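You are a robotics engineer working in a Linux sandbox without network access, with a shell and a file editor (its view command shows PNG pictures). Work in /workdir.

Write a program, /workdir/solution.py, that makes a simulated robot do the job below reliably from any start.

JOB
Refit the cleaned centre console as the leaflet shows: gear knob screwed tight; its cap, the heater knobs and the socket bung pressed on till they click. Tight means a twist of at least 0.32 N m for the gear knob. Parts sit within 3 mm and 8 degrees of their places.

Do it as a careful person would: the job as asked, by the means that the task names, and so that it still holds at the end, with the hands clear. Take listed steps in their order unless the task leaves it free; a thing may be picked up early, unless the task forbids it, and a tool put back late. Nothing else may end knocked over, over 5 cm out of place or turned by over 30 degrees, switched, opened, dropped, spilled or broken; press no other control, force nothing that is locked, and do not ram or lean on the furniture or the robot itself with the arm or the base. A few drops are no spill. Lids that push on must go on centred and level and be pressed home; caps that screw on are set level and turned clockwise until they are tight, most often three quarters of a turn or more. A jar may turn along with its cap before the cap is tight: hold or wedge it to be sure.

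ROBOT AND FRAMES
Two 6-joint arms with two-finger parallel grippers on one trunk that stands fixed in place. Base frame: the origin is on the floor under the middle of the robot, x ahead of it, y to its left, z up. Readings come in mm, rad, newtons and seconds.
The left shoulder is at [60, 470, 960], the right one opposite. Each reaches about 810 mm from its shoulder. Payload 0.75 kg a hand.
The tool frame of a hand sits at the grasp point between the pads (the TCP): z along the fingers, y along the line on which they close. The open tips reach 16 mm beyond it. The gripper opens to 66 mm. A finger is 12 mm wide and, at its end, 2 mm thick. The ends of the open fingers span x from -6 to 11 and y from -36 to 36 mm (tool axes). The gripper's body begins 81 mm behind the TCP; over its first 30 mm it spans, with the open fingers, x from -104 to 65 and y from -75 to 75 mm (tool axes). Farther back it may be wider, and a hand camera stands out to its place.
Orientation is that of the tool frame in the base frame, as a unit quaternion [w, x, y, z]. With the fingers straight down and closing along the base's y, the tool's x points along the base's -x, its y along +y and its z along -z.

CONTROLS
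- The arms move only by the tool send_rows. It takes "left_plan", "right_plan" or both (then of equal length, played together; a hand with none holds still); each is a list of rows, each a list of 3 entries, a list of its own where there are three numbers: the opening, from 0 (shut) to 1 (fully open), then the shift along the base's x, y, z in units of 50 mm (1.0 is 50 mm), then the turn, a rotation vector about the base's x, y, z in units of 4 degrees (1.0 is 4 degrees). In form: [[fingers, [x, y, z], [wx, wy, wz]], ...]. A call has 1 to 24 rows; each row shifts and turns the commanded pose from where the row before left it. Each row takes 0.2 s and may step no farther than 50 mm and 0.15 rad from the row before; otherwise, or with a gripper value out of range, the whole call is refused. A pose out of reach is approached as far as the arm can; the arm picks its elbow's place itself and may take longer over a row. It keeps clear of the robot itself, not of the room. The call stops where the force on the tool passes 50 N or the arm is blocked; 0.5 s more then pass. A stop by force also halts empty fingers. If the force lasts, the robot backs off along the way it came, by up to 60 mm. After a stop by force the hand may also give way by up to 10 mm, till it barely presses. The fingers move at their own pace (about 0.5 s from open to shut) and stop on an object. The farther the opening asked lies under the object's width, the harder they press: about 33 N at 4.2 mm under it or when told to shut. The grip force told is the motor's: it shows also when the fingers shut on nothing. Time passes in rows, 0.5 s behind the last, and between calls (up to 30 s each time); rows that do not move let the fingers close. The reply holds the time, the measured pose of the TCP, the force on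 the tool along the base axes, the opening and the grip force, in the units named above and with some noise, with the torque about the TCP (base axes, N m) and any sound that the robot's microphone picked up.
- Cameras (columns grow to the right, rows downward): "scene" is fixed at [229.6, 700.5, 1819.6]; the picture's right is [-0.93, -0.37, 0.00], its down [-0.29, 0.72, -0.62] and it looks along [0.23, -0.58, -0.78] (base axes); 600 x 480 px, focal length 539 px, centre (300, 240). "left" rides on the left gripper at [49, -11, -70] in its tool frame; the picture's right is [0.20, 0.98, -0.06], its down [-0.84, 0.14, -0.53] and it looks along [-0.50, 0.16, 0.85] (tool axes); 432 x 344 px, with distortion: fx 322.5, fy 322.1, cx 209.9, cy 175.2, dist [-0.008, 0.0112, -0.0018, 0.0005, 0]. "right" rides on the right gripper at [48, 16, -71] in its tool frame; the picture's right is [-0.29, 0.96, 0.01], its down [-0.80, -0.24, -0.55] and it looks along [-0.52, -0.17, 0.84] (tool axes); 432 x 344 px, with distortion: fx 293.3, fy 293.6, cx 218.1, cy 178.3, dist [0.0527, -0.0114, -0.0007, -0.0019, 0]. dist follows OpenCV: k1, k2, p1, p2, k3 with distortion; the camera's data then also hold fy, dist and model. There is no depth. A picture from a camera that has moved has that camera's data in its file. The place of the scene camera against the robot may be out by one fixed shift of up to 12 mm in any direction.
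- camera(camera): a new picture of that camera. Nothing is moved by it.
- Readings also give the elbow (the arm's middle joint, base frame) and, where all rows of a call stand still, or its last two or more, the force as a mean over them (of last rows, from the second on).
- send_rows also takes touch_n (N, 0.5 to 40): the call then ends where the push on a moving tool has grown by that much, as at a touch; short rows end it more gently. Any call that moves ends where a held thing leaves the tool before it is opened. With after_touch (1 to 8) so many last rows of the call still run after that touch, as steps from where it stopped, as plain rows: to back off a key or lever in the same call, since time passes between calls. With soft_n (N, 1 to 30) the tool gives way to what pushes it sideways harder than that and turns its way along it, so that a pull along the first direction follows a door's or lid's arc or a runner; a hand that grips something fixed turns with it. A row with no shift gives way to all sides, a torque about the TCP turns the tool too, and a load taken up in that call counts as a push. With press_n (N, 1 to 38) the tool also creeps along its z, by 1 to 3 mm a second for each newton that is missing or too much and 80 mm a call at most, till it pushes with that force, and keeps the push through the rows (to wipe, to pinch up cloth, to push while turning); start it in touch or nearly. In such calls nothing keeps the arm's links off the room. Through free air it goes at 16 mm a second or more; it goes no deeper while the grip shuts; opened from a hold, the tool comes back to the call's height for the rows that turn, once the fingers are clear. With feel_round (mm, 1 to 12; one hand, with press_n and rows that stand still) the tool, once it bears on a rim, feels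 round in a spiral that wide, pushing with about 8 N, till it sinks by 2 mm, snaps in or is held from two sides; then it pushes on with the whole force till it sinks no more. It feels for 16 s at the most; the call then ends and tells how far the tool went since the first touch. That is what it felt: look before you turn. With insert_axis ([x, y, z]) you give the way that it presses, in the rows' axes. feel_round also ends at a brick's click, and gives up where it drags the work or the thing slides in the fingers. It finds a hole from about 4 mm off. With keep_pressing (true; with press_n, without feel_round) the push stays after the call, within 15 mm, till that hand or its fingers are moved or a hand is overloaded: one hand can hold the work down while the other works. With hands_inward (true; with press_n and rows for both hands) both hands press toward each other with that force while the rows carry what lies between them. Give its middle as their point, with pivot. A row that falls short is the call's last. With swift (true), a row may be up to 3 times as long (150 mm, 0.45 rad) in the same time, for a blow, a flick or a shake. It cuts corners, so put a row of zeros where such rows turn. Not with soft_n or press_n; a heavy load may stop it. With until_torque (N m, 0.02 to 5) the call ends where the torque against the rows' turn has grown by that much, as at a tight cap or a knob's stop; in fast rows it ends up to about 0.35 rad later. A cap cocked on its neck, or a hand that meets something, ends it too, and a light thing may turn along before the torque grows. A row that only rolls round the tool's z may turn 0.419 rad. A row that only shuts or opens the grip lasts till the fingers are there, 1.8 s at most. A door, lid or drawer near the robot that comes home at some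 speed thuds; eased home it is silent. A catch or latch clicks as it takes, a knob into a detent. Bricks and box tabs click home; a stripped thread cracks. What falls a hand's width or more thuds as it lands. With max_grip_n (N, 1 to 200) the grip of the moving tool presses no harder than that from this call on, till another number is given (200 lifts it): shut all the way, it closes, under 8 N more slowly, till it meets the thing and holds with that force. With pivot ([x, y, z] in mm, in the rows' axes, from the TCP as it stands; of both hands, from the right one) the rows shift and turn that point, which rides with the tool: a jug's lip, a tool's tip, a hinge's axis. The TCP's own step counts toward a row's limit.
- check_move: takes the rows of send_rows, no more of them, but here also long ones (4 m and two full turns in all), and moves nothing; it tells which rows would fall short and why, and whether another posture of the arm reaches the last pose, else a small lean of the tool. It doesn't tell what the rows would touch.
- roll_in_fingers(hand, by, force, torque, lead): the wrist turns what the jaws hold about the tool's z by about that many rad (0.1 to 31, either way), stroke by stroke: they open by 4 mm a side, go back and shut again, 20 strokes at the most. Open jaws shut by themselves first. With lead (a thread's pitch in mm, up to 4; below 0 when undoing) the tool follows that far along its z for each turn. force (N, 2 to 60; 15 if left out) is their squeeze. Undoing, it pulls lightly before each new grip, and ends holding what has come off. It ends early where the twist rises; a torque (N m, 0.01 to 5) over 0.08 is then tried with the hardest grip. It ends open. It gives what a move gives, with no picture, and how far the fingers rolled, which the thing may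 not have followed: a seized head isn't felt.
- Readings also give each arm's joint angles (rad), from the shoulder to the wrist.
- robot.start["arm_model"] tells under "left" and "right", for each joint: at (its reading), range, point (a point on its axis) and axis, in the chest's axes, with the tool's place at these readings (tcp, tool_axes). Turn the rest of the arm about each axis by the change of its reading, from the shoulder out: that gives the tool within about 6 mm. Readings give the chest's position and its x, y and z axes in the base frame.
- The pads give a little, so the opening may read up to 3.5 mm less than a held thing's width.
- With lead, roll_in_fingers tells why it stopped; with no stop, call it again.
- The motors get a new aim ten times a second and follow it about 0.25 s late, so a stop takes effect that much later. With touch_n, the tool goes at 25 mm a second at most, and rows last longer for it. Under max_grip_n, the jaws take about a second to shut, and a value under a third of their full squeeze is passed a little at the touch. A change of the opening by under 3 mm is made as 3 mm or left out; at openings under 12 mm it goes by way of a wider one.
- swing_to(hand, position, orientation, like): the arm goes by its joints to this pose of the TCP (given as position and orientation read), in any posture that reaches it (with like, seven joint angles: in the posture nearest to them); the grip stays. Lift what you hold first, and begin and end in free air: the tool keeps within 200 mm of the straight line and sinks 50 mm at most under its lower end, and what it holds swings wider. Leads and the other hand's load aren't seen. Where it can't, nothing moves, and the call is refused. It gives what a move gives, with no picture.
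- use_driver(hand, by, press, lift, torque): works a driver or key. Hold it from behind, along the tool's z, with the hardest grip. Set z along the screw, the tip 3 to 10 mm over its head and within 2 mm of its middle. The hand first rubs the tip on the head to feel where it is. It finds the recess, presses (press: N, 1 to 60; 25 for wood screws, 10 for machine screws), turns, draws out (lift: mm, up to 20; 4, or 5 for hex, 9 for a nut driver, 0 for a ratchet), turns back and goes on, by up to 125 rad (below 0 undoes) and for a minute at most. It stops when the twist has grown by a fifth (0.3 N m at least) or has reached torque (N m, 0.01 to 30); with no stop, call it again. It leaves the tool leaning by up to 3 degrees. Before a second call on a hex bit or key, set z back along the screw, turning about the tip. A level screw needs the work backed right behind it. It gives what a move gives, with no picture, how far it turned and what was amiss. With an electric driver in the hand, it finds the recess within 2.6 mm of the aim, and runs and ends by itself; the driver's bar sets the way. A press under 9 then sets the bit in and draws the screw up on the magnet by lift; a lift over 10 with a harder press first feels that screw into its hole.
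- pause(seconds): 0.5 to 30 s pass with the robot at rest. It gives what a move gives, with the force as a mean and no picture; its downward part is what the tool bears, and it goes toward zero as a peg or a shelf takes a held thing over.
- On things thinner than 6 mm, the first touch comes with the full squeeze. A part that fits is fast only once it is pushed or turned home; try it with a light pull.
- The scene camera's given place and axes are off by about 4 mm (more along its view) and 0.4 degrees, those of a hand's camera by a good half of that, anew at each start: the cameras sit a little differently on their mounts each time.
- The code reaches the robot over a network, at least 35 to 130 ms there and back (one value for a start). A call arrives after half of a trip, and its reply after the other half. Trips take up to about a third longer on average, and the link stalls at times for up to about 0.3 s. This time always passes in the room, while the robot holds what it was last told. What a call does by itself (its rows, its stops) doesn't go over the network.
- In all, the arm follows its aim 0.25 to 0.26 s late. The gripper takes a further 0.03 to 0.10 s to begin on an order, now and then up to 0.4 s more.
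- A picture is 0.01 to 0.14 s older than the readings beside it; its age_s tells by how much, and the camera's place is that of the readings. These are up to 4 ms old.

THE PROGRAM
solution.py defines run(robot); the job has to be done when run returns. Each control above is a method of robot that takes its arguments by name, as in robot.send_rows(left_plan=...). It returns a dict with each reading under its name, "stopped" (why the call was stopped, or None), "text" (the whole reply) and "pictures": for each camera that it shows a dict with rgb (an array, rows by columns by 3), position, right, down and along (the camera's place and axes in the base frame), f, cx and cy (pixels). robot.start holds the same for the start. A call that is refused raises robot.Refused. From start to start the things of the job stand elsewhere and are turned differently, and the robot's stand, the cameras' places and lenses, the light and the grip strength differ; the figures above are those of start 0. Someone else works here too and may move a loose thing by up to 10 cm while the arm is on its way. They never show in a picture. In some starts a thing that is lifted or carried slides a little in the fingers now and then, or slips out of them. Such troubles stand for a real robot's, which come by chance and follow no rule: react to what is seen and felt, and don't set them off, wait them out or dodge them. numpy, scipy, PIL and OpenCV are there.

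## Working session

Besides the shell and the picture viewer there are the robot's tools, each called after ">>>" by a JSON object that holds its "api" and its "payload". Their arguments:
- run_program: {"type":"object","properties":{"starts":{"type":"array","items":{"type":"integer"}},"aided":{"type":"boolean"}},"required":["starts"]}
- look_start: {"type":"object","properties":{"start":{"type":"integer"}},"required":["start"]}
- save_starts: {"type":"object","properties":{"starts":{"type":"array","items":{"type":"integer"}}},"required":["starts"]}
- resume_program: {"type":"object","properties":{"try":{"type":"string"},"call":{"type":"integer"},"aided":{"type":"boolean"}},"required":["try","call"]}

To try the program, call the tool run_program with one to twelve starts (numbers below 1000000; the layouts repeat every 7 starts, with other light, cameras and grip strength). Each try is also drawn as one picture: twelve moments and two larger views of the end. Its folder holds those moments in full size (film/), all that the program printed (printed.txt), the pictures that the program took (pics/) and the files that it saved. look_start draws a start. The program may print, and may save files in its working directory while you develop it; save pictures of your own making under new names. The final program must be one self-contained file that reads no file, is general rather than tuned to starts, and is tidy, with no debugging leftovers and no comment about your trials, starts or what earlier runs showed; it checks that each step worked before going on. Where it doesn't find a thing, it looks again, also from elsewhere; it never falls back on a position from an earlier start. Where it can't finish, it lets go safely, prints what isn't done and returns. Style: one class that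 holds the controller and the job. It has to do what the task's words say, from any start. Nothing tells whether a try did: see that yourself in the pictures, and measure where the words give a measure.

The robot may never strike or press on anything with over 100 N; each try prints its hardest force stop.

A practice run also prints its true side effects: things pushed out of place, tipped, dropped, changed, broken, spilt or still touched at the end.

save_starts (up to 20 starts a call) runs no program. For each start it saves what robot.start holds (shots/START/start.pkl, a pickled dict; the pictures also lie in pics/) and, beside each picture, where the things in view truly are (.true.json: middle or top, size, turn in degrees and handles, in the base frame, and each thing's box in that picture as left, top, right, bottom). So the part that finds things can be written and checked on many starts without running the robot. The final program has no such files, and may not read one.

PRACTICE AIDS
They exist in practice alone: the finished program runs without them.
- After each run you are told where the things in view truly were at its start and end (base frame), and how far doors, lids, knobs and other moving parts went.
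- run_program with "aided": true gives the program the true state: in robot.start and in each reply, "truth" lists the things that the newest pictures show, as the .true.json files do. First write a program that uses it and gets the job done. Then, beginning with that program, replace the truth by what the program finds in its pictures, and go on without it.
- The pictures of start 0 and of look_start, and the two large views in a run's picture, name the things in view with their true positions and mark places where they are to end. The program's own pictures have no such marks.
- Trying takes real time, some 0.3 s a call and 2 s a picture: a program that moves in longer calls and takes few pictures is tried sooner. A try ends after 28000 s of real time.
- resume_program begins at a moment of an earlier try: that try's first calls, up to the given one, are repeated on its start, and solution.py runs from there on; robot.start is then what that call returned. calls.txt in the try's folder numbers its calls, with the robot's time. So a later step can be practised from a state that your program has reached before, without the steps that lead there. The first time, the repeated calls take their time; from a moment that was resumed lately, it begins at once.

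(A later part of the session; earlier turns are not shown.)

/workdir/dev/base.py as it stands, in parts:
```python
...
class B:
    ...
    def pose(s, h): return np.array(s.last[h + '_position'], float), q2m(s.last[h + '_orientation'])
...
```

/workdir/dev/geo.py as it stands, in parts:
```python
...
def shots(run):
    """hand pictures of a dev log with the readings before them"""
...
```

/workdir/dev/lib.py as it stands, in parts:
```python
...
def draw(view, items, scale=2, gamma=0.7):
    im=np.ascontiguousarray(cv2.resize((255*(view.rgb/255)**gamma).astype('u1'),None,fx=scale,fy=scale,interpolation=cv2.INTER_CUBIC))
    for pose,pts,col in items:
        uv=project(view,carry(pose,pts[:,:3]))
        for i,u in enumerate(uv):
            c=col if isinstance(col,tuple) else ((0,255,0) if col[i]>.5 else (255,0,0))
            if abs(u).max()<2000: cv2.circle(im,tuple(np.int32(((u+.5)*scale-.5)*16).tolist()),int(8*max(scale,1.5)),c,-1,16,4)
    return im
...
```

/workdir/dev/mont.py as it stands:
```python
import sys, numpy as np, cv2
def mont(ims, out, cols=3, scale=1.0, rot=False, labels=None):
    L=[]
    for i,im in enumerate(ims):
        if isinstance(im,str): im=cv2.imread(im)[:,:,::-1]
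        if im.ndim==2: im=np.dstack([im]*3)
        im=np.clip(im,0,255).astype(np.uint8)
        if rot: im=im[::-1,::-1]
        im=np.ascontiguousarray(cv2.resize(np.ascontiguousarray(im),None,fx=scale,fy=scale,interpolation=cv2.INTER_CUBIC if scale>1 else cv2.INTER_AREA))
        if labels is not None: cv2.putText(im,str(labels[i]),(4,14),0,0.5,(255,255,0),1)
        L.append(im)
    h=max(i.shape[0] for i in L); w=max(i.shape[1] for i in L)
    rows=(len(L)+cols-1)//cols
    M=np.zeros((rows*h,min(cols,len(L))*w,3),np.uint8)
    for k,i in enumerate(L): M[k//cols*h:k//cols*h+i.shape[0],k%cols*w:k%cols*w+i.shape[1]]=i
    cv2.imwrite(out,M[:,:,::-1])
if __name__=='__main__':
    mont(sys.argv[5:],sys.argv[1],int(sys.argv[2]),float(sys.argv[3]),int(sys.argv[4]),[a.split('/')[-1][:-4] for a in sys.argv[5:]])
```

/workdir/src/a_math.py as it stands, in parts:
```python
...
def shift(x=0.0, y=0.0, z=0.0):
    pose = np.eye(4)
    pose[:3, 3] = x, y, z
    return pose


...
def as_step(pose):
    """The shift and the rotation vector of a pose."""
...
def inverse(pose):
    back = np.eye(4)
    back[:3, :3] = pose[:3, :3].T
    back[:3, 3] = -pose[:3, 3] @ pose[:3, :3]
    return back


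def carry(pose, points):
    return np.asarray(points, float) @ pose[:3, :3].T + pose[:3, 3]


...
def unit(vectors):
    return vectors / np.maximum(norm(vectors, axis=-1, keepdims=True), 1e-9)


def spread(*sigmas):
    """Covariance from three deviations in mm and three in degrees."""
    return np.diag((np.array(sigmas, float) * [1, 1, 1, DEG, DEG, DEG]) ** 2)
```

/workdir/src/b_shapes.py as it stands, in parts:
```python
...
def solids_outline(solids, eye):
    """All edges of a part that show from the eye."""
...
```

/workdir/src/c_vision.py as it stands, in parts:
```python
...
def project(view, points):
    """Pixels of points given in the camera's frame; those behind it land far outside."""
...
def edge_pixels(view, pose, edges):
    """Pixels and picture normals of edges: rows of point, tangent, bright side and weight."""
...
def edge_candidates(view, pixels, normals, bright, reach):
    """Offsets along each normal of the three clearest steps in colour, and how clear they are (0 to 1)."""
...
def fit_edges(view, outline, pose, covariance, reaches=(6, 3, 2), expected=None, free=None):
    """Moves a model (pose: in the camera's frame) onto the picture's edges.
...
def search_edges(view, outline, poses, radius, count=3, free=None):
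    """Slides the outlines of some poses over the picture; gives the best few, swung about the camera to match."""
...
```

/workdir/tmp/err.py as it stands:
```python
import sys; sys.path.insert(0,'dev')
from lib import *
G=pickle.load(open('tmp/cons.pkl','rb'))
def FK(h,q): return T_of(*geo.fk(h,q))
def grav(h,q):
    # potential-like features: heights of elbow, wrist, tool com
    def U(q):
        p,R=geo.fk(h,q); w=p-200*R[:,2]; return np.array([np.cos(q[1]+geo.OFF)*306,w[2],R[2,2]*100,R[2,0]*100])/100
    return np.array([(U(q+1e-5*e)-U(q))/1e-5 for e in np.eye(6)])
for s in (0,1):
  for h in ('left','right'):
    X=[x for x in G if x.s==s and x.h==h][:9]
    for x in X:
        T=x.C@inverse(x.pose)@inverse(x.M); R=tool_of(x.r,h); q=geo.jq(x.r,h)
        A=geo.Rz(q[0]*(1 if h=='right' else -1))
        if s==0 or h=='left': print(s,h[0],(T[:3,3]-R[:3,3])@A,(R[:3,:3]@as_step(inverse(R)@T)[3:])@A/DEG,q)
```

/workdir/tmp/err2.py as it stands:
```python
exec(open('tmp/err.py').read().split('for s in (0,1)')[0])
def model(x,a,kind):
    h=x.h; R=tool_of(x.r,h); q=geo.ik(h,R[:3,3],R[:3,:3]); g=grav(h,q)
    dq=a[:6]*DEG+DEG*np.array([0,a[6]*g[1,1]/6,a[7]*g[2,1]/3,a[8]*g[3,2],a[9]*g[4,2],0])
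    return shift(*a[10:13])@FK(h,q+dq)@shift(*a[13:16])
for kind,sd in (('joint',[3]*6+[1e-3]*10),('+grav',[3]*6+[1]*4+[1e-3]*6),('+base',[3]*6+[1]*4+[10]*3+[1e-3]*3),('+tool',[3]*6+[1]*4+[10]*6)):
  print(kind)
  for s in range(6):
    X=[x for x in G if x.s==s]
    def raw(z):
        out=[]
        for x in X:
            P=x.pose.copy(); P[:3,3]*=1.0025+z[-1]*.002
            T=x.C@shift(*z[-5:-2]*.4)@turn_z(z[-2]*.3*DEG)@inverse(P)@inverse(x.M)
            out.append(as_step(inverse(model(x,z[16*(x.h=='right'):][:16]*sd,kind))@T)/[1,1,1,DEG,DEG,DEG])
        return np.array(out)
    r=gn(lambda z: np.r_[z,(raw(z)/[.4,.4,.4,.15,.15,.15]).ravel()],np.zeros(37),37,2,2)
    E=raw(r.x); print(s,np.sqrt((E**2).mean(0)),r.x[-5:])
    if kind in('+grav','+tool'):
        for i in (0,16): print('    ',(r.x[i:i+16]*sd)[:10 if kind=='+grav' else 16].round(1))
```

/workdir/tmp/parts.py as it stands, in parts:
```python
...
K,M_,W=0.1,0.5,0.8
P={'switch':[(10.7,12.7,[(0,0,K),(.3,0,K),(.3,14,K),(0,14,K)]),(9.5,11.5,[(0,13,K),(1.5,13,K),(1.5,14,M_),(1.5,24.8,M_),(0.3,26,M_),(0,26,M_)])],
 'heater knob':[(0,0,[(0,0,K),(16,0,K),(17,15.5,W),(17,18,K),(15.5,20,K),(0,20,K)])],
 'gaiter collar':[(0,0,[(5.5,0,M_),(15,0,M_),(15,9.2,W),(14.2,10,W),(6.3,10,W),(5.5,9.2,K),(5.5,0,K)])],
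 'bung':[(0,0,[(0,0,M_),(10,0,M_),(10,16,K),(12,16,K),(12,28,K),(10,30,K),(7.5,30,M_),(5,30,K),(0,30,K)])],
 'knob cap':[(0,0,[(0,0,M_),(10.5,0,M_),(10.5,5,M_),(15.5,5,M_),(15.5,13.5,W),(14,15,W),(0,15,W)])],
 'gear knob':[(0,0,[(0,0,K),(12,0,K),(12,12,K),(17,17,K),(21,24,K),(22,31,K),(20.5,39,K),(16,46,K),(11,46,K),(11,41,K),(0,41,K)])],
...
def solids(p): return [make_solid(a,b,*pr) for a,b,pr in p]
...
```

```bash
cd /workdir; cat tmp/parts.py; cat tmp/cons.py; ls tmp/*.py; cat tmp/cal*.py
```

```text
exec(open('tmp/err2.py').read().split('for kind,sd')[0])
cal=pickle.load(open('tmp/cal.pkl','rb')); mounts=pickle.load(open('tmp/mounts.pkl','rb'))
K,M_,W=0.1,0.5,0.8
P={'switch':[(10.7,12.7,[(0,0,K),(.3,0,K),(.3,14,K),(0,14,K)]),(9.5,11.5,[(0,13,K),(1.5,13,K),(1.5,14,M_),(1.5,24.8,M_),(0.3,26,M_),(0,26,M_)])],
 'heater knob':[(0,0,[(0,0,K),(16,0,K),(17,15.5,W),(17,18,K),(15.5,20,K),(0,20,K)])],
 'gaiter collar':[(0,0,[(5.5,0,M_),(15,0,M_),(15,9.2,W),(14.2,10,W),(6.3,10,W),(5.5,9.2,K),(5.5,0,K)])],
 'bung':[(0,0,[(0,0,M_),(10,0,M_),(10,16,K),(12,16,K),(12,28,K),(10,30,K),(7.5,30,M_),(5,30,K),(0,30,K)])],
 'knob cap':[(0,0,[(0,0,M_),(10.5,0,M_),(10.5,5,M_),(15.5,5,M_),(15.5,13.5,W),(14,15,W),(0,15,W)])],
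 'gear knob':[(0,0,[(0,0,K),(12,0,K),(12,12,K),(17,17,K),(21,24,K),(22,31,K),(20.5,39,K),(16,46,K),(11,46,K),(11,41,K),(0,41,K)])],
 'gear gaiter':[(39,35,[(0,0,M_),(3,0,M_),(3,5,W),(0,5,W)]),(0,0,[(0,5,K),(33,5,K),(26,20,K),(13,40,K),(13,54,K),(5.5,54,K),(5.5,20,K),(0,20,K)])],
 'cup liner':[(0,0,[(0,0,K),(28,0,K),(29,43,W),(29,45.5,K),(28.5,48,K),(26,48,K),(26,3,K),(0,3,K)])],
 'coin holder':[(14,47,[(0,0,.3),(3,0,.3),(3,28,.45),(.5,28,.3),(.5,2,.3),(0,2,.3)])]}
import os
if os.path.exists('tmp/prof.py'): exec(open('tmp/prof.py').read())
def solids(p): return [make_solid(a,b,*pr) for a,b,pr in p]
D=[]
for s in (0,1,4):
    L=pickle.load(open(f'runs/009_start{s}/log.pkl','rb')); k=L[0][1]['truth'][0]['size'][0]/400
    for i,(t,r) in enumerate(L):
        if t[0]!='part': continue
        t=t[1]; r=L[i-1][1]; h=L[i+1][0][1]; v=make_view(L[i+1][1]['pictures'][h]); M=mounts[2*s+(h=='right')]
        for u in L[i+1][1]['truth']:
            if u['name']=='socket bung' and t['name']=='bung': print(u['centre'],u['size']) if not D or D[-1].kind!='bung' else 0
        for pts in finger_hulls(66): blot(v,v.free,carry(inverse(M),pts),4)
        cam=model(Record(h=h,r=r),cal[s,h],0)@M
        T=inverse(cam)@shift(*t['centre'][:2],t['foot_top_z'][0])@turn_z(t.get('yaw',0)*DEG); T[:3,3]/=k
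        D.append(Record(kind='switch' if 'switch' in t['name'] else t['name'],v=v,T=T,s=s,name=t['name']))
if __name__=='__main__':
  ims=[]
  for kind in P:
    S=solids(P[kind]); o=lambda e: solids_outline(S,e); X=[d for d in D if d.kind==kind]; E=[]
    for d in X:
        w=12 if kind=='bung' else 2
        d.f=max((fit_edges(d.v,o,q,spread(w,w,2 if kind=='bung' else 4,.4,.4,1),(8,5,3),d.T) for q in search_edges(d.v,o,[d.T],60 if kind=='bung' else 30,2)),key=lambda f:f.count)
        if d.f.support>.35: E.append(as_step(inverse(d.T)@d.f.pose)[:3])
    print(kind,np.round([d.f.support for d in X[:9]],2),np.median(E,0))
    for d in (X[2],X[-2]):
        im=draw(d.v,[(d.f.pose,d.f.edges,d.f.on_edge)],3,.6); uv=project(d.v,carry(d.f.pose,d.f.edges[:,:3]))*3; c=(uv.max(0)+uv.min(0))/2; r=int(np.ptp(uv,axis=0).max()*1.15)
        ims.append(cv2.resize(cv2.getRectSubPix(im,(r,r),tuple(c)),(300,300),interpolation=cv2.INTER_AREA))
  mont(ims,'tmp/m.png',6,1,1)
import sys; sys.path.insert(0,'dev')
from lib import *
names='hx hy rc sockx sockr fx rx sy shx shy gx ghx ghy cx cy cr ox ohx ohy ch lr lh spx spy spr sph'.split()
th=np.array([199.5,79,14,-169,9.5,-112,41.5,42,11.3,13.3,-35,42.5,38.5,104.5,38,29,169.5,17.3,50.3,1.0,5,66,-169,50.5,3,12.]); th0=th.copy()
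def cm(th,eye):
    p=Record(**dict(zip(names,th))); q=Record(**dict(zip(names,th0)))
    def ob(x,y,hx,hy,hx0,hy0,pitch,**k):
        r=oblong(0,0,0,hx0,hy0,1.5,pitch,**k); r[:,0]=r[:,0]*hx/hx0+x; r[:,1]=r[:,1]*hy/hy0+y; return r
    H=[circle(p.sockx,0,0,p.sockr,24,bright=-1),ob(p.gx,0,p.ghx,p.ghy,q.ghx,q.ghy,4,bright=-1,weight=.5),ob(p.ox,0,p.ohx,p.ohy,q.ohx,q.ohy,4,bright=-1)]
    H+=[ob(x,y*p.sy,p.shx,p.shy,q.shx,q.shy,3,bright=-1) for x in (p.fx,p.rx) for y in (-1,0,1)]+[circle(p.cx,y*p.cy,0,p.cr,48,bright=-1) for y in (-1,1)]
    H=np.vstack(H); up=np.clip((slant(H,eye)-1)*1e3,0,1)
    H[:,2]-=p.ch*(1-up); H[:,:3]+=outward(H)*p.ch*up[:,None]
    O=oblong(0,0,0,q.hx,q.hy,14,5,weight=.5); arc=np.abs(O[:,3]*O[:,4])>1e-6
    O[arc,:3]+=(p.rc-14)*(outward(O[arc])-np.sign(O[arc,:3])); O[:,:2]+=np.sign(O[:,:2])*[p.hx-q.hx,p.hy-q.hy]
    O[:,6]=slant(O,eye)>0.1
    Lv=rod_sides(p.gx,0,10,48,p.lr,eye,weight=.5); top=circle(p.gx,0,p.lh,p.lr-.8,12,weight=.5)
    S=[rod_sides(p.spx,y*p.spy,3,10,p.spr,eye,weight=.5) for y in (-1,1)]+[circle(p.spx,y*p.spy,p.sph,p.spr-.4,10,weight=.5,bright=1) for y in (-1,1)]
    return np.vstack([H,O,Lv,top]+S)
mounts=pickle.load(open('tmp/mounts.pkl','rb')); F=[]; ims=[]
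t0=time.time()
for s in range(6):
    st,S=geo.shots(f'runs/005_start{s}'); c=st['truth'][0]; k=c['size'][0]/400
    C=shift(*c['centre'][:2],c['foot_top_z'][0]+52*k)@turn_z(c['yaw']*DEG)
    for h,p,r in S:
        v=make_view(p); M=mounts[2*s+(h=='right')]
        for pts in finger_hulls(r[h+'_finger_gap']): blot(v,v.free,carry(inverse(M),pts),4)
        P=inverse(tool_of(r,h)@M)@C; sc=np.array([k]*3+[1]*5)
        o=lambda e: cm(th,e/k)*sc
        A=adjoint(inverse(P)@inverse(M)); cov=A@spread(8,8,8,4,4,4)@A.T
        cands=search_edges(v,o,[turn_z(a*DEG)@shift(z=z)@P for a in (-4,0,4) for z in (-8,0,8)],50,4)
        f=max((fit_edges(v,o,q,cov,(10,6,3,2),P) for q in cands),key=lambda f:f.count)
        F.append(Record(s=s,h=h,v=v,r=r,M=M,C=C,k=k,f=f,pose=f.pose))
print(time.time()-t0, np.sort([round(x.f.support,2) for x in F])[::8])
G=[x for x in F if x.f.support>.55 and x.f.count>100]
for it in range(4):
    Hs=np.diag(1/np.r_[[2.]*len(th)]**2); Hs[0,0]=1e6; gs=Hs@(th-th0); rr=[]
    for x in G:
        sc=np.array([x.k]*3+[1]*5); x.f=fit_edges(x.v,lambda e: cm(th,e/x.k)*sc,x.pose,spread(8,8,8,4,4,4),(3,2)); x.pose=x.f.pose
        eye=inverse(x.pose)[:3,3]/x.k; e=cm(th,eye)*sc; px,n=edge_pixels(x.v,x.pose,e); w,c=edge_candidates(x.v,px,n,e[:,6],4 if it<2 else 2); ok=usable(x.v,px)&(c[:,0]>.3)
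        res=lambda z: (((project(x.v,carry(x.pose@as_pose(z[-6:]),cm(z[:-6],eye)[:,:3]*x.k))-px)*n).sum(1)-w[:,0])[ok]
        z=np.r_[th,np.zeros(6)]; r=res(z); J=np.array([(res(z+1e-5*d)-r)/1e-5 for d in np.eye(len(z))]).T
        wt=c[ok,0]/(1+(r/.7)**2)*(np.abs(J[:,:-6]).max(1)<20); H=J.T@(J*wt[:,None]); g=J.T@(wt*r); K=H[:-6,-6:]@np.linalg.inv(H[-6:,-6:])
        Hs+=H[:-6,:-6]-K@H[-6:,:-6]; gs+=g[:-6]-K@g[-6:]; rr.append(r)
    th=th-1.3*np.linalg.solve(Hs,gs); print(np.median(abs(np.concatenate(rr))),dict(zip(names,th.round(2).tolist())))
pickle.dump([Record(s=x.s,h=x.h,r={k:v for k,v in x.r.items() if k!='truth'},M=x.M,C=x.C,k=x.k,pose=x.pose,info=x.f.info) for x in G],open('tmp/cons.pkl','wb'))
F.sort(key=lambda x:x.f.support)
for x in F[:3]+F[40::30][:6]:
    x.v.rgb[x.v.free==0,2]=120
    ims.append(draw(x.v,[(x.pose,x.f.edges,x.f.on_edge)] if x.f.count else [],1.3))
mont(ims,'tmp/m.png',3,1,1)
tmp/a.py
tmp/b.py
tmp/cal.py
tmp/cons.py
tmp/err.py
tmp/err2.py
tmp/fing.py
tmp/parts.py
exec(open('tmp/err2.py').read().split('for kind,sd')[0])
sd=np.array([1,1,1,3,3,3]+[.3]*4+[10]*3+[1]*3); out={}
for s in range(6):
    X=[x for x in G if x.s==s]
    def raw(z):
        o=[]
        for x in X:
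            P=x.pose.copy(); P[:3,3]*=1.0025
            T=x.C@turn_z(z[-1]*.3*DEG)@inverse(P)@inverse(x.M)
            o.append(as_step(inverse(model(x,z[16*(x.h=='right'):][:16]*sd,0))@T)/[1,1,1,DEG,DEG,DEG])
        return np.array(o)
    r=gn(lambda z: np.r_[z,(raw(z)/[.4,.4,.4,.15,.15,.15]).ravel()],np.zeros(33),33,2,2)
    st=pickle.load(open(f'shots/{s}/start.pkl','rb'))
    for i,h in ((0,'left'),(16,'right')):
        a=r.x[i:i+16]*sd; out[s,h]=a
        print(s,h,'start err',model(Record(h=h,r=st),a,0)[:3,3]-st[h+'_position'])
pickle.dump(out,open('tmp/cal.pkl','wb'))
```

```bash
cd /workdir; cat tmp/err2.py; cat tmp/fing.py; cat solution.py | tail -40; cat shots/0/pics/*scene.true.json | head -c 5000; ls runs/009_start0 shots/0 shots/0/pics
```

```text
exec(open('tmp/err.py').read().split('for s in (0,1)')[0])
def model(x,a,kind):
    h=x.h; R=tool_of(x.r,h); q=geo.ik(h,R[:3,3],R[:3,:3]); g=grav(h,q)
    dq=a[:6]*DEG+DEG*np.array([0,a[6]*g[1,1]/6,a[7]*g[2,1]/3,a[8]*g[3,2],a[9]*g[4,2],0])
    return shift(*a[10:13])@FK(h,q+dq)@shift(*a[13:16])
for kind,sd in (('joint',[3]*6+[1e-3]*10),('+grav',[3]*6+[1]*4+[1e-3]*6),('+base',[3]*6+[1]*4+[10]*3+[1e-3]*3),('+tool',[3]*6+[1]*4+[10]*6)):
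  print(kind)
  for s in range(6):
    X=[x for x in G if x.s==s]
    def raw(z):
        out=[]
        for x in X:
            P=x.pose.copy(); P[:3,3]*=1.0025+z[-1]*.002
            T=x.C@shift(*z[-5:-2]*.4)@turn_z(z[-2]*.3*DEG)@inverse(P)@inverse(x.M)
            out.append(as_step(inverse(model(x,z[16*(x.h=='right'):][:16]*sd,kind))@T)/[1,1,1,DEG,DEG,DEG])
        return np.array(out)
    r=gn(lambda z: np.r_[z,(raw(z)/[.4,.4,.4,.15,.15,.15]).ravel()],np.zeros(37),37,2,2)
    E=raw(r.x); print(s,np.sqrt((E**2).mean(0)),r.x[-5:])
    if kind in('+grav','+tool'):
        for i in (0,16): print('    ',(r.x[i:i+16]*sd)[:10 if kind=='+grav' else 16].round(1))
import sys; sys.path.insert(0,'dev')
from lib import *
from scipy.optimize import least_squares
# finger model: far inner edge, tip edge, tip end, near outer edge
def fm(th,g):
    xf,sf,xn,sn,t0,st,xi,si,y0,sy=th; rows=[]
    for sg in (-1,1):
        Y=lambda y: sg*(g/2+y)
        L=[((-xf-sf*40,Y(y0+sy*40),-24),(-xf,Y(y0),16),20),((-xf,Y(y0),16),(xi,Y(y0),16),8),((xn,Y(t0),16),(xn+sn*30,Y(t0+st*30),-14),20)]
        for a,b,n in L:
            a=np.array(a);b=np.array(b); rows.append(edge_rows(a+np.outer(np.linspace(.1,.9,n),b-a),unit(b-a),bright=sg))
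    return np.vstack(rows)
th=np.array([6,.24,7,.3,2,.45,6,.24,0,0.12]); th0=th.copy()
cams=[]
for s in range(6):
    st,S=geo.shots(f'runs/005_start{s}')
    for h in ('left','right'):
        V=[(make_view(p),r[h+'_finger_gap'],r) for hh,p,r in S if hh==h]
        M=[inverse(tool_of(r,h))@v.stated for v,g,r in V]; M=M[0]@as_pose(np.mean([as_step(inverse(M[0])@m) for m in M],0))
        V=[(v,g) for v,g,r in V if g>30][:9]
        best=[]
        for v,g in V:
            if g<60: continue
            o=lambda e: fm(th,g)
            for P in search_edges(v,o,[inverse(M)],24,2):
                best.append(fit_edges(v,o,P,spread(3,3,3,.3,.3,.3),(10,5,3),inverse(M)))
        b=max(best,key=lambda f:f.support); cams.append([M,as_step(M@b.pose),V])
for it,reach in enumerate((16,12,8,5,3,2)):
    obs=[]
    for k,(M,d,V) in enumerate(cams):
        for v,g in V:
            e=fm(th,g); px,n=edge_pixels(v,inverse(M)@as_pose(d),e); w,c=edge_candidates(v,px,n,e[:,6],reach)
            ok=usable(v,px)&(c[:,0]>.4)
            if g<60: ok&=~((np.arange(96)%48<28)&(np.sign(e[:,1])*M[1,3]>g/2-6))
            obs.append((k,v,g,ok,px+n*w[:,:1],n))
    def res(x):
        t=x[:10]; D=x[10:].reshape(-1,6); out=[(D/[2.5,2.5,2.5,.004,.004,.004]).ravel()*1.0,(t-th0)/[2,.2,3,.2,.3,.2,2,.2,1,.2]]
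        for k,v,g,ok,px,n in obs: out.append(((project(v,carry(inverse(cams[k][0])@as_pose(D[k]),fm(t,g)[:,:3]))-px)*n).sum(1)[ok])
        return np.concatenate(out)
    r=gn(res,np.r_[th,np.ravel([c[1] for c in cams])],82,2,reach/4)
    th=r.x[:10]
    for k,c in enumerate(cams): c[1]=r.x[10+6*k:16+6*k]
    print(th.round(3).tolist(),np.median(abs(r.fun)),len(r.fun),len(obs)*96)
print(np.array([c[1] for c in cams])/[1,1,1,DEG,DEG,DEG])
pickle.dump([(inverse(as_pose(c[1]))@c[0]) for c in cams],open('tmp/mounts.pkl','wb'))
mont([draw(v,[(inverse(M)@as_pose(d),fm(th,g),(255,0,0))],1.3) for M,d,V in cams[:6] for v,g in [min(V,key=lambda x:x[1])]],'tmp/m.png',3,1,1)
    R=Bm@Rz(s*q[3])@Ry(q[4])@Rz(s*q[5])
    return w+R@[0,0,199.8],R
def ik(h,p,R):
    s=-1 if h=='left' else 1
    w=p-R[:,2]*199.8-SH[h]; a=np.arctan2(w[1],w[0]); r=np.hypot(w[0],w[1]); d=np.linalg.norm(w)
    bend=np.arccos(np.clip((d*d-UP*UP-9e4)/(600*UP),-1,1))
    q1=np.arctan2(r,w[2])-np.arctan2(300*np.sin(bend),UP+300*np.cos(bend))-OFF; q2=bend+OFF
    M=(Rz(a)@Ry(q1+q2)).T@R
    return np.array([s*a,q1,q2,s*np.arctan2(M[1,2],M[0,2]),np.arccos(M[2,2]),s*np.arctan2(M[2,1],-M[2,0])])
def run(robot):
    b = B(robot)
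    import io, contextlib
    tr = robot.start['truth']; c = tr[0]; k = c['size'][0] / 400; z0 = c['foot_top_z'][0]
    rng = np.random.default_rng(int(z0))
    park = {'left': [300, 600, 1050], 'right': [300, -600, 1050]}
    sc = robot.start['pictures']['scene']; u, v = {504: (309, 172), 521: (360, 150), 547: (175, 317)}[int(c['centre'][0])]
    d = sc['along'] + sc['right'] * (u - 300) / sc['f'] + sc['down'] * (v - 240) / sc['f']; pb = sc['position'] + d * (z0 + 28 - sc['position'][2]) / d[2]
    tr = tr + [dict(name='bung', centre=list(pb), foot_top_z=[z0, z0 + 30])]
    def joint(h, ph, R):
        q0 = ik(h, *b.cmd[h]); q1 = ik(h, ph, R)
        m = int(np.abs(q1 - q0).max() / 0.11 + np.linalg.norm(ph - b.cmd[h][0]) / 40) + 2
        rows = []; pp, RR = b.cmd[h]
        for i in range(1, m + 1):
            p2, R2 = fk(h, q0 + (q1 - q0) * i / m)
            rows.append([b.g[h], list((p2 - pp) / 50), list(np.degrees(Rot.from_matrix(R2 @ RR.T).as_rotvec()) / 4)]); pp, RR = p2, R2
        while rows:
            b.note(robot.send_rows(**{h + '_plan': rows[:24]}), ('way', h)); rows = rows[24:]
        b.cmd[h] = pp, RR
    with contextlib.redirect_stdout(io.StringIO()):
      for h in park: b.move(h, park[h], DOWN)
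      for h in park:
        for t in tr[1:]:
            if (t['centre'][1] > 0) != (h == 'left') or t['name'] in ('blue switch', 'orange switch'): continue
            for roll, tm, up in ((0, 0, 30), (rng.choice([-150, 150]), 15, 45), (rng.uniform(-30, 30), 30, 25)):
                p = np.array([*t['centre'][:2], t['foot_top_z'][1] + up]); ph = p + [0, 0, 70]
                if abs(roll) > 100 and t['centre'][0] > 690: p[2] += 25; ph[2] += 25
                R = reachR(h, ph, roll, tmin=tm, lim=595)
                joint(h, ph, R); b.move(h, p, R, still=2); b.log.append((('part', t), None)); b.cam(h); b.move(h, ph, R)
        joint(h, np.array(park[h], float), DOWN)
    b.save()
{"time_s": 0.0, "things": [{"name": "centre console", "centre": [547.0, -69.0, 805.0], "size": [432.0, 173.0, 127.0], "yaw": -80.0, "tilt": 0, "foot_top_z": [741.0, 869.0], "box": [245, 174, 349, 330]}, {"name": "red switch", "centre": [545.0, 271.0, 755.0], "size": [24.0, 28.0, 28.0], "yaw": -105.0, "tilt": 0, "foot_top_z": [741.0, 769.0], "box": [235, 355, 253, 375]}, {"name": "blue switch", "centre": [446.0, 196.0, 755.0], "size": [24.0, 28.0, 28.0], "yaw": -82.0, "tilt": 0, "foot_top_z": [741.0, 769.0], "box": [292, 342, 307, 359]}, {"name": "yellow switch", "centre": [451.0, 373.0, 755.0], "size": [24.0, 28.0, 28.0], "yaw": -102.0, "tilt": 0, "foot_top_z": [741.0, 769.0], "box": [255, 414, 274, 436]}, {"name": "orange switch", "centre": [515.0, 212.0, 755.0], "size": [24.0, 28.0, 28.0], "yaw": -132.0, "tilt": 0, "foot_top_z": [741.0, 769.0], "box": [261, 336, 276, 356]}, {"name": "green switch", "centre": [519.0, 332.0, 755.0], "size": [24.0, 28.0, 28.0], "yaw": -91.0, "tilt": 0, "foot_top_z": [741.0, 769.0], "box": [233, 384, 251, 404]}, {"name": "white switch", "centre": [487.0, 259.0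, 755.0], "size": [24.0, 28.0, 28.0], "yaw": -85.0, "tilt": 0, "foot_top_z": [741.0, 769.0], "box": [263, 360, 279, 378]}, {"name": "cup liner", "centre": [488.0, -359.0, 767.0], "size": [63.0, 63.0, 52.0], "yaw": -78.0, "tilt": 0, "foot_top_z": [741.0, 793.0], "box": [349, 160, 373, 189]}, {"name": "cup liner", "centre": [411.0, -478.0, 767.0], "size": [63.0, 63.0, 52.0], "yaw": -82.0, "tilt": 0, "foot_top_z": [741.0, 793.0], "box": [387, 140, 410, 168]}, {"name": "coin holder", "centre": [539.0, -497.0, 757.0], "size": [37.0, 108.0, 30.0], "yaw": -74.0, "tilt": 0, "foot_top_z": [741.0, 772.0], "box": [340, 133, 377, 151]}, {"name": "gear gaiter", "centre": [605.0, -371.0, 771.0], "size": [91.0, 82.0, 58.0], "yaw": -100.0, "tilt": 0, "foot_top_z": [741.0, 800.0], "box": [302, 149, 342, 179]}, {"name": "gaiter collar", "centre": [746.0, 319.0, 747.0], "size": [32.0, 32.0, 11.0], "yaw": -89.0, "tilt": 0, "foot_top_z": [741.0, 752.0], "box": [143, 346, 159, 362]}, {"name": "gear knob", "centre": [731.0, -341.0, 766.0], "size": [47.0, 47.0, 50.0], "yaw": -93.0, "tilt": 0, "foot_top_z": [741.0, 791.0], "box": [269, 146, 285, 166]}, {"name": "knob cap", "centre": [705.0, -502.0, 749.0], "size": [33.0, 33.0, 16.0], "yaw": -100.0, "tilt": 0, "foot_top_z": [741.0, 758.0], "box": [301, 124, 312, 134]}, {"name": "heater knob", "centre": [642.0, 216.0, 752.0], "size": [37.0, 37.0, 22.0], "yaw": -97.0, "tilt": 0, "foot_top_z": [741.0, 763.0], "box": [207, 320, 224, 339]}, {"name": "heater knob", "centre": [620.0, 314.0, 752.0], "size": [37.0, 37.0, 22.0], "yaw": -83.0, "tilt": 0, "foot_top_z": [741.0, 763.0], "box": [194, 361, 212, 381]}]}runs/009_start0:
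calls.txt
film
film.png
log.pkl
pics
printed.txt
solution.py

shots/0:
pics
start.pkl

shots/0/pics:
000_left.json
000_left.png
000_left.true.json
000_right.json
000_right.png
000_right.true.json
000_scene.json
000_scene.png
000_scene.true.json
```

View /workdir/start0/pics/000_scene.png

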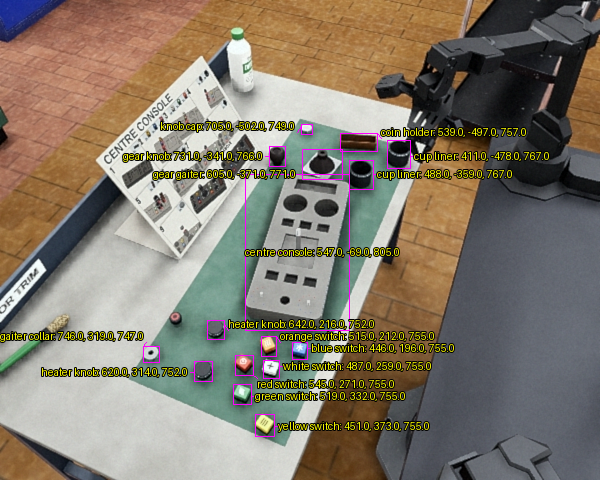

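```bash
cd /workdir; python - <<'E'
s=open('tmp/parts.py').read()
s=s.replace("T=inverse(cam)@shift(*t['centre'][:2],t['foot_top_z'][0])","T=inverse(cam)@shift(*t['centre'][:2],t['foot_top_z'][0]+DZ*k)")
s=s.replace("D=[]\n","D=[]; DZ=7\n")
s=s.replace("key=lambda f:f.count)\n","key=lambda f:f.count,default=Record(support=0,count=0))\n")
s=s.replace("for d in (X[2],X[-2]):","X=[d for d in X if d.f.count]\n    for d in (X[2],X[-2]):")
open('tmp/parts.py','w').write(s)
E
python tmp/parts.py
```

```text
switch [0.82 0.75 0.84 0.82 0.73 0.84 0.78 0.71 0.8 ] [ 0.4  -1.15  0.22]
heater knob [0.86 0.88 0.81 0.88 0.87 0.8  0.83 0.85 0.  ] [-0.1  -1.72  0.9 ]
gaiter collar [0.92 0.87 0.92 0.87 0.81 0.   0.85 0.86 0.86] [-1.33 -1.28  0.3 ]
bung [0.88 0.96 0.86 0.17 0.22 0.   0.91 0.92 0.86] [ 2.94 -8.02  1.44]
knob cap [0.88 0.82 0.83 0.83 0.74 0.8  0.88 0.85 0.82] [-0.72  1.23  1.61]
gear knob [0.7  0.96 0.72 0.7  0.97 0.73 0.74 0.81 0.71] [-0.57  0.19  3.31]
gear gaiter [0.46 0.49 0.58 0.54 0.5  0.55 0.54 0.53 0.62] [0.22 0.58 1.67]
cup liner [0.63 0.8  0.54 0.65 0.74 0.6  0.69 0.79 0.69] [ 0.4  -0.15  0.72]
coin holder [0.76 0.75 0.74 0.69 0.81 0.71 0.85 0.81 0.74] [ 0.49  1.28 -0.36]
```

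View /workdir/tmp/m.png

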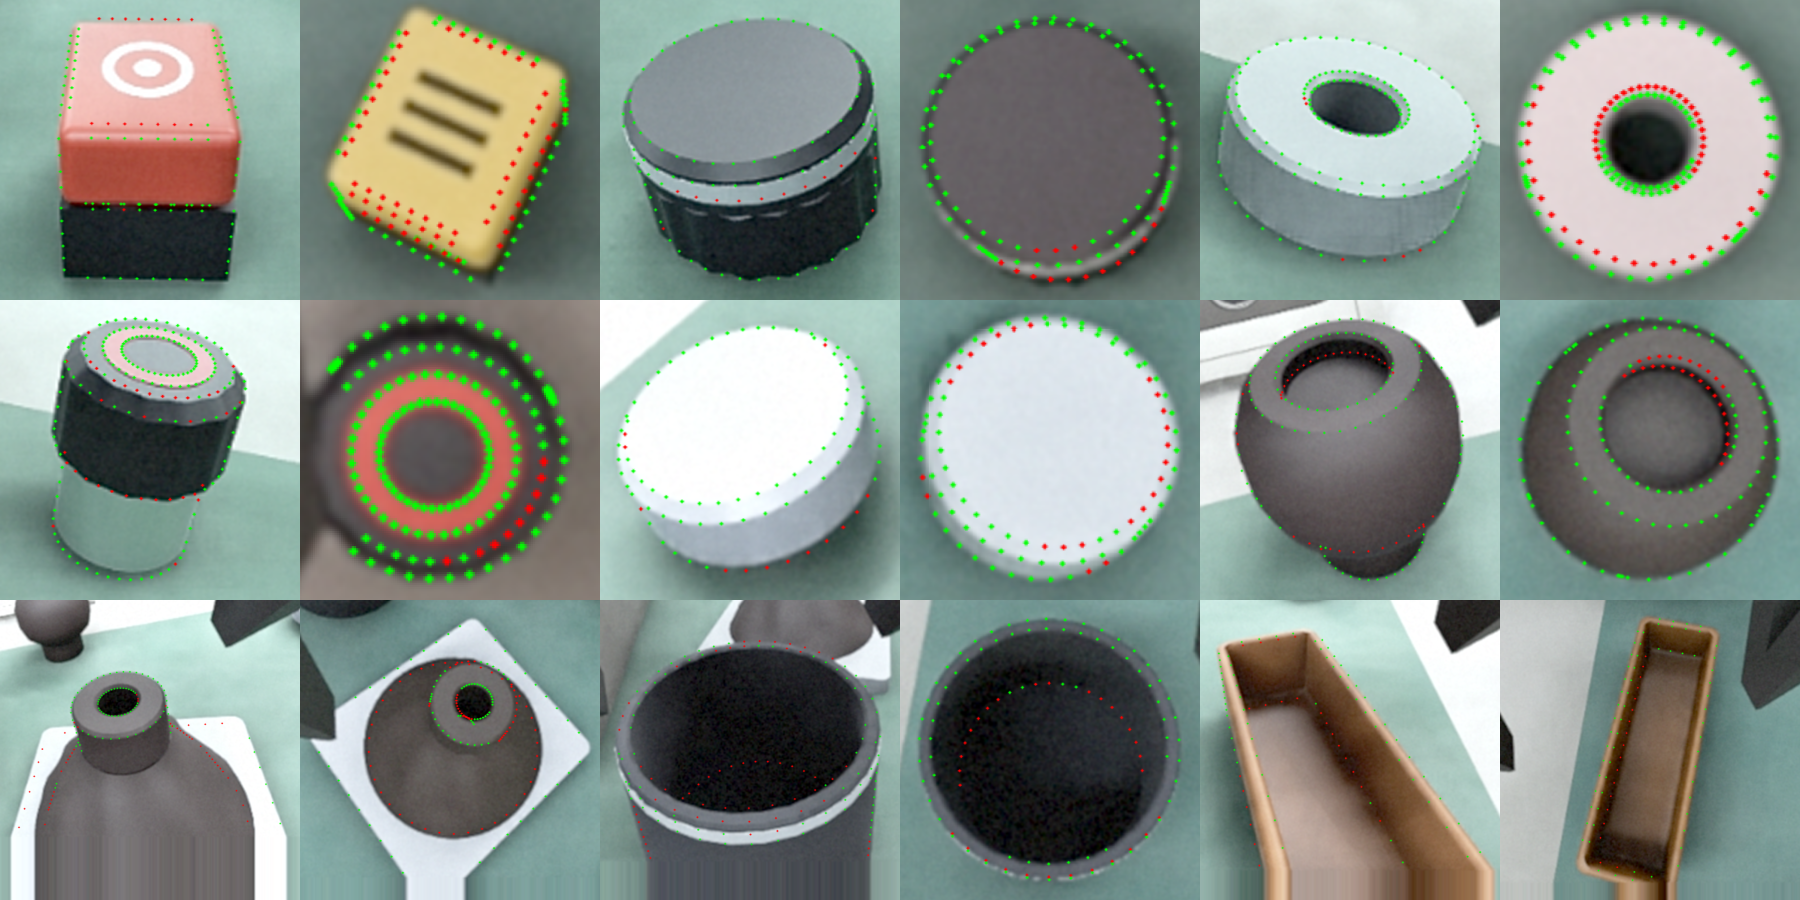

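```bash
cd /workdir; cat > tmp/prof.py <<'E'
P['gear gaiter']=[(39,35,[(0,0,M_),(3,0,M_),(3,7,W),(0,7,W)]),(0,0,[(0,7,K),(35,7,K),(30,20,K),(21,33,K),(12,42,K),(12,53,K),(11,54,K),(5.5,54,K),(5.5,20,K),(0,20,K)])]
P['gear knob']=[(0,0,[(0,0,K),(12,0,K),(12,10,K),(17.5,17,K),(21,24,K),(22,31,K),(20.5,39,K),(16,46,K),(11,46,K),(11,40,K),(0,40,K)])]
P['switch']=[(10.7,12.7,[(0,0,K),(.3,0,K),(.3,14,K),(0,14,K)]),(9.5,11.5,[(0,13.5,K),(1.5,13.5,K),(1.5,14.5,M_),(1.5,24.8,M_),(0.6,26,M_),(0,26,M_)])]
E
cat > tmp/parts2.py <<'E'
exec(open('tmp/parts.py').read().split("if __name__")[0].replace('DZ=7','DZ=7.5'))
ims=[]
for kind in P:
    prof=[(a,b,np.array(pr,float)) for a,b,pr in P[kind]]; p0=np.concatenate([pr[:,:2].ravel() for a,b,pr in prof]); off=np.cumsum([0]+[2*len(pr) for a,b,pr in prof])
    S=solids(prof); o=lambda e: solids_outline(S,e); X=[d for d in D if d.kind==kind]
    w=12 if kind=='bung' else 2
    for d in X:
        d.f=max((fit_edges(d.v,o,q,spread(w,w,1.5,.3,.3,1),(8,5,3),d.T) for q in search_edges(d.v,o,[d.T],60 if kind=='bung' else 30,2)),key=lambda f:f.count,default=Record(support=0,count=0))
    X=[d for d in X if d.f.support>.45][:20]; n=len(p0); top=p0[1::2].max(); wide=p0[::2].max()
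    sd=np.full(n,1.5); sd[p0==0]=1e-3; sd[1::2][p0[1::2]==top]=1e-3
    if kind not in('gear gaiter',): sd[::2][p0[::2]==wide]=.05
    for it in range(6):
        p=np.concatenate([pr[:,:2].ravel() for a,b,pr in prof]); Hs=np.diag(1/sd**2)
        for i in range(n-2):
            if p0[i]==p0[i+2]: e=np.zeros(n); e[i]=1;e[i+2]=-1; Hs+=np.outer(e,e)*1e5
        gs=Hs@(p-p0); S=solids(prof)
        for d in X:
            cov=spread(w,w,1,.3,.3,1)
            d.f=fit_edges(d.v,o,d.f.pose,cov,(4,2),d.T); e=d.f.edges; px,nn=edge_pixels(d.v,d.f.pose,e); wh,c=edge_candidates(d.v,px,nn,e[:,6],(7 if kind in('gear gaiter','gear knob') else 3) if it<3 else 2)
            pts=carry(d.f.pose,e[:,:3]); ac=nn*d.v.focal/pts[:,2:]; pull=np.column_stack([ac,-(ac*pts[:,:2]).sum(1)/pts[:,2]])@d.f.pose[:3,:3]
            J=np.zeros((len(e),n+6)); J[:,n:]=np.hstack([pull,np.cross(e[:,:3],pull)])
            for i,x in enumerate(e[:,:3]):
                best=(9,)
                for si,s in enumerate(S):
                    u=np.sign(x[:2])*np.maximum(abs(x[:2])-s.core,0); rz=np.array([norm(u),x[2]]); a=s.corners[:-1]; b=np.diff(s.corners,axis=0)
                    t=np.clip(((rz-a)*b).sum(1)/(b*b).sum(1),0,1); dd=norm(a+t[:,None]*b-rz,axis=1); j=dd.argmin()
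                    if dd[j]<best[0]: best=(dd[j],off[si]+2*j,t[j],unit(u))
                _,j,t,u=best; g=np.array([pull[i,:2]@u,pull[i,2]]); J[i,j:j+2]+=(1-t)*g; J[i,j+2:j+4]+=t*g
            r=-wh[:,0]; wt=c[:,0]*(c[:,0]>.25)*e[:,7]/(1+(r/(2 if it<3 else .8))**2)*.3; H=J.T@(J*wt[:,None]); g=J.T@(wt*r)
            H[n:,n:]+=np.linalg.inv(cov); g[n:]+=np.linalg.solve(cov,as_step(inverse(d.T)@d.f.pose))
            Kk=H[:n,n:]@np.linalg.inv(H[n:,n:]); Hs=Hs+H[:n,:n]-Kk@H[n:,:n]; gs=gs+g[:n]-Kk@g[n:]
        p=p-np.linalg.solve(Hs,gs); p[p0==0]=0
        for (a,b,pr),i in zip(prof,off): pr[:,:2]=p[i:i+2*len(pr)].reshape(-1,2)
    print(f'P[{kind!r}]=',[(a,b,[tuple(x) for x in pr.round(1).tolist()]) for a,b,pr in prof],'#',np.mean([d.f.support for d in X]).round(2),np.median([as_step(inverse(d.T)@d.f.pose)[2] for d in X]).round(1))
    for d in (X[0],X[-1]):
        im=draw(d.v,[(d.f.pose,d.f.edges,d.f.on_edge)],3,.6); uv=project(d.v,carry(d.f.pose,d.f.edges[:,:3]))*3; c=(uv.max(0)+uv.min(0))/2; r=int(np.ptp(uv,axis=0).max()*1.15)
        ims.append(cv2.resize(cv2.getRectSubPix(im,(r,r),tuple(c)),(300,300),interpolation=cv2.INTER_AREA))
mont(ims,'tmp/m.png',6,1,1)
E
python tmp/parts2.py
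```

```text
P['switch']= [(10.7, 12.7, [(0.0, 0.0, 0.1), (0.3, 0.0, 0.1), (0.3, 14.6, 0.1), (0.0, 14.6, 0.1)]), (9.5, 11.5, [(0.0, 13.3, 0.1), (1.5, 13.3, 0.1), (1.5, 14.7, 0.5), (1.5, 24.7, 0.5), (1.0, 26.0, 0.5), (0.0, 26.0, 0.5)])] # 0.8 -0.1
P['heater knob']= [(0, 0, [(0.0, 0.0, 0.1), (16.5, 0.0, 0.1), (17.0, 14.5, 0.8), (17.0, 18.1, 0.1), (15.5, 20.0, 0.1), (0.0, 20.0, 0.1)])] # 0.89 0.0
P['gaiter collar']= [(0, 0, [(5.5, 0.0, 0.5), (15.0, 0.0, 0.5), (15.0, 9.9, 0.8), (15.0, 10.0, 0.8), (5.4, 10.0, 0.8), (5.5, 9.9, 0.1), (5.5, 0.0, 0.1)])] # 0.92 -0.3
P['bung']= [(0, 0, [(0.0, 0.0, 0.5), (9.5, 0.0, 0.5), (9.5, 15.4, 0.1), (12.0, 15.4, 0.1), (12.0, 27.9, 0.1), (10.0, 30.0, 0.1), (7.6, 30.0, 0.5), (4.9, 30.0, 0.1), (0.0, 30.0, 0.1)])] # 0.91 0.3
P['knob cap']= [(0, 0, [(0.0, 0.0, 0.5), (11.2, 0.0, 0.5), (11.2, 5.8, 0.5), (15.5, 5.8, 0.5), (15.5, 13.3, 0.8), (14.3, 15.0, 0.8), (0.0, 15.0, 0.8)])] # 0.87 0.4
P['gear knob']= [(0, 0, [(0.0, 0.0, 0.1), (12.6, 0.0, 0.1), (12.6, 10.0, 0.1), (19.3, 17.2, 0.1), (21.8, 24.9, 0.1), (22.0, 34.1, 0.1), (20.9, 40.1, 0.1), (16.1, 46.0, 0.1), (11.3, 46.0, 0.1), (11.3, 39.1, 0.1), (0.0, 39.1, 0.1)])] # 0.9 0.3
P['gear gaiter']= [(39, 35, [(0.0, 0.0, 0.5), (2.8, 0.0, 0.5), (2.8, 8.6, 0.8), (0.0, 8.6, 0.8)]), (0, 0, [(0.0, 8.6, 0.1), (34.8, 8.6, 0.1), (30.0, 18.9, 0.1), (20.5, 32.6, 0.1), (12.8, 40.9, 0.1), (12.8, 54.1, 0.1), (11.0, 54.0, 0.1), (5.8, 54.0, 0.1), (5.8, 19.9, 0.1), (0.0, 19.9, 0.1)])] # 0.89 0.0
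P['cup liner']= [(0, 0, [(0.0, 0.0, 0.1), (28.9, 0.0, 0.1), (29.0, 43.8, 0.8), (29.0, 47.0, 0.1), (28.6, 48.0, 0.1), (26.0, 48.0, 0.1), (26.0, 3.7, 0.1), (0.0, 3.7, 0.1)])] # 0.77 -0.2
P['coin holder']= [(14, 47, [(0.0, 0.0, 0.3), (3.0, 0.0, 0.3), (3.0, 28.0, 0.4), (0.6, 28.0, 0.3), (0.6, 0.8, 0.3), (0.0, 0.8, 0.3)])] # 0.75 -0.2
```

View /workdir/tmp/m.png

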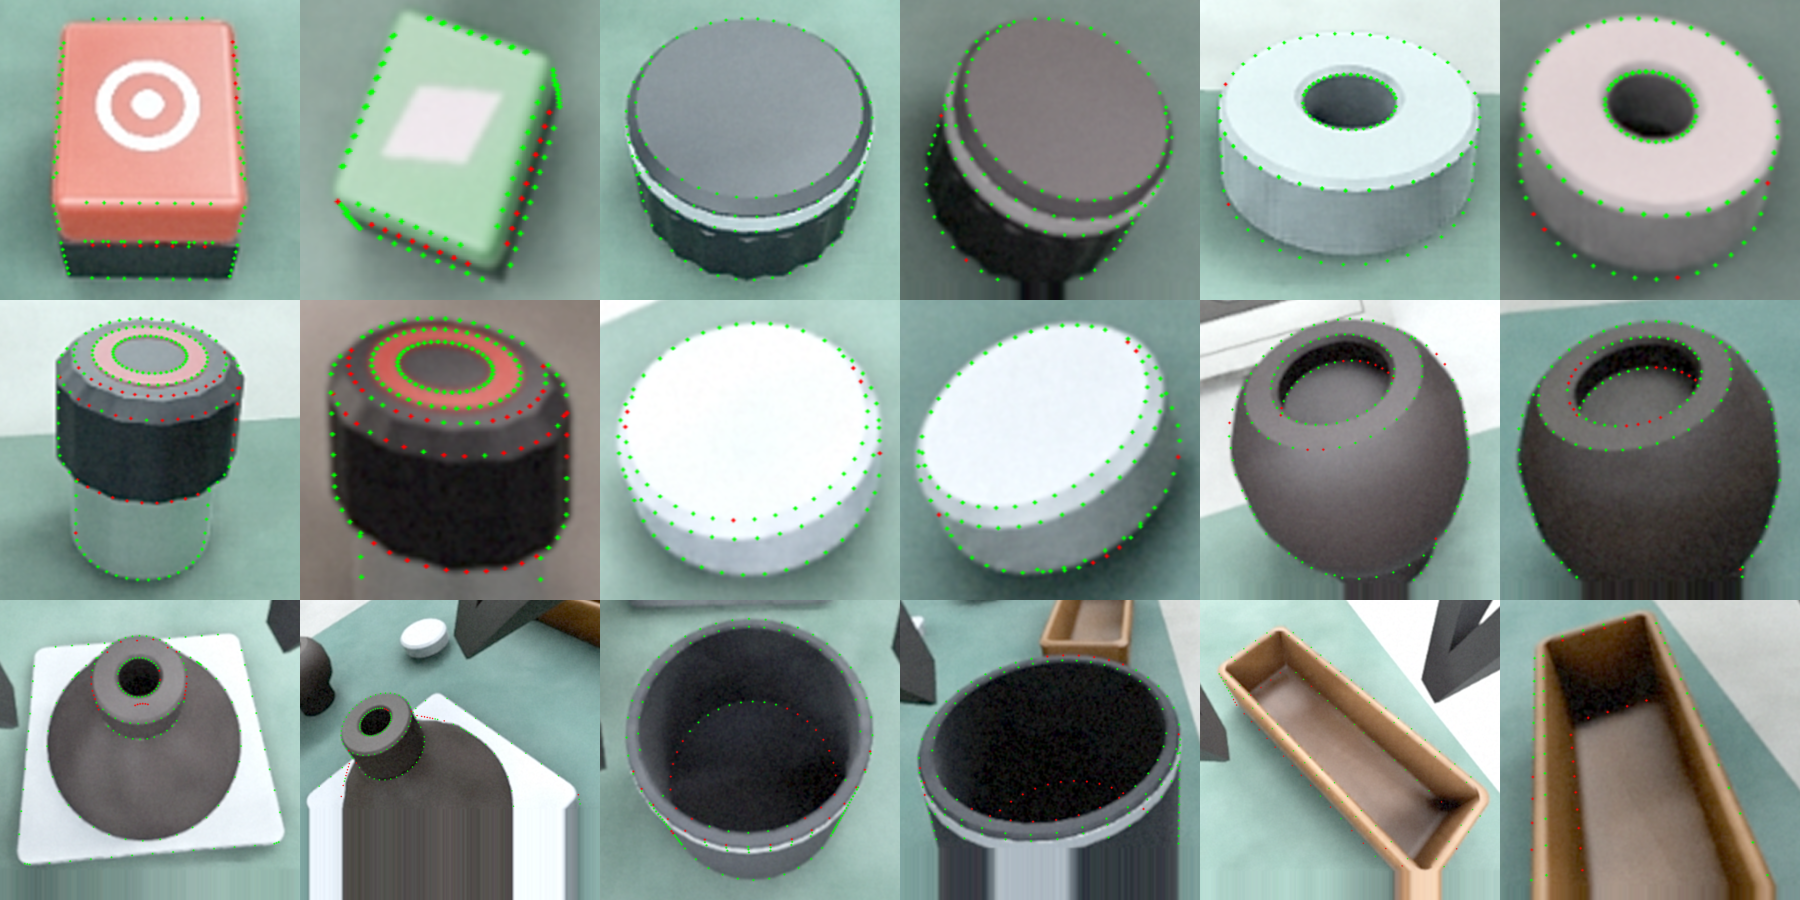

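```bash
cd /workdir; python - <<'E'
import sys; sys.path.insert(0,'dev')
from lib import *
st,S=geo.shots('runs/005_start0')
ims=[S[i][1]['rgb'] for i in (1,5,9,13,18,22,26,30)]
st,S=geo.shots('runs/003_start0'); print(len(S))
ims+= [S[i][1]['rgb'] for i in (0,1,2,3)]
mont(ims,'tmp/m.png',4,1,1)
E
```

```text
7
```

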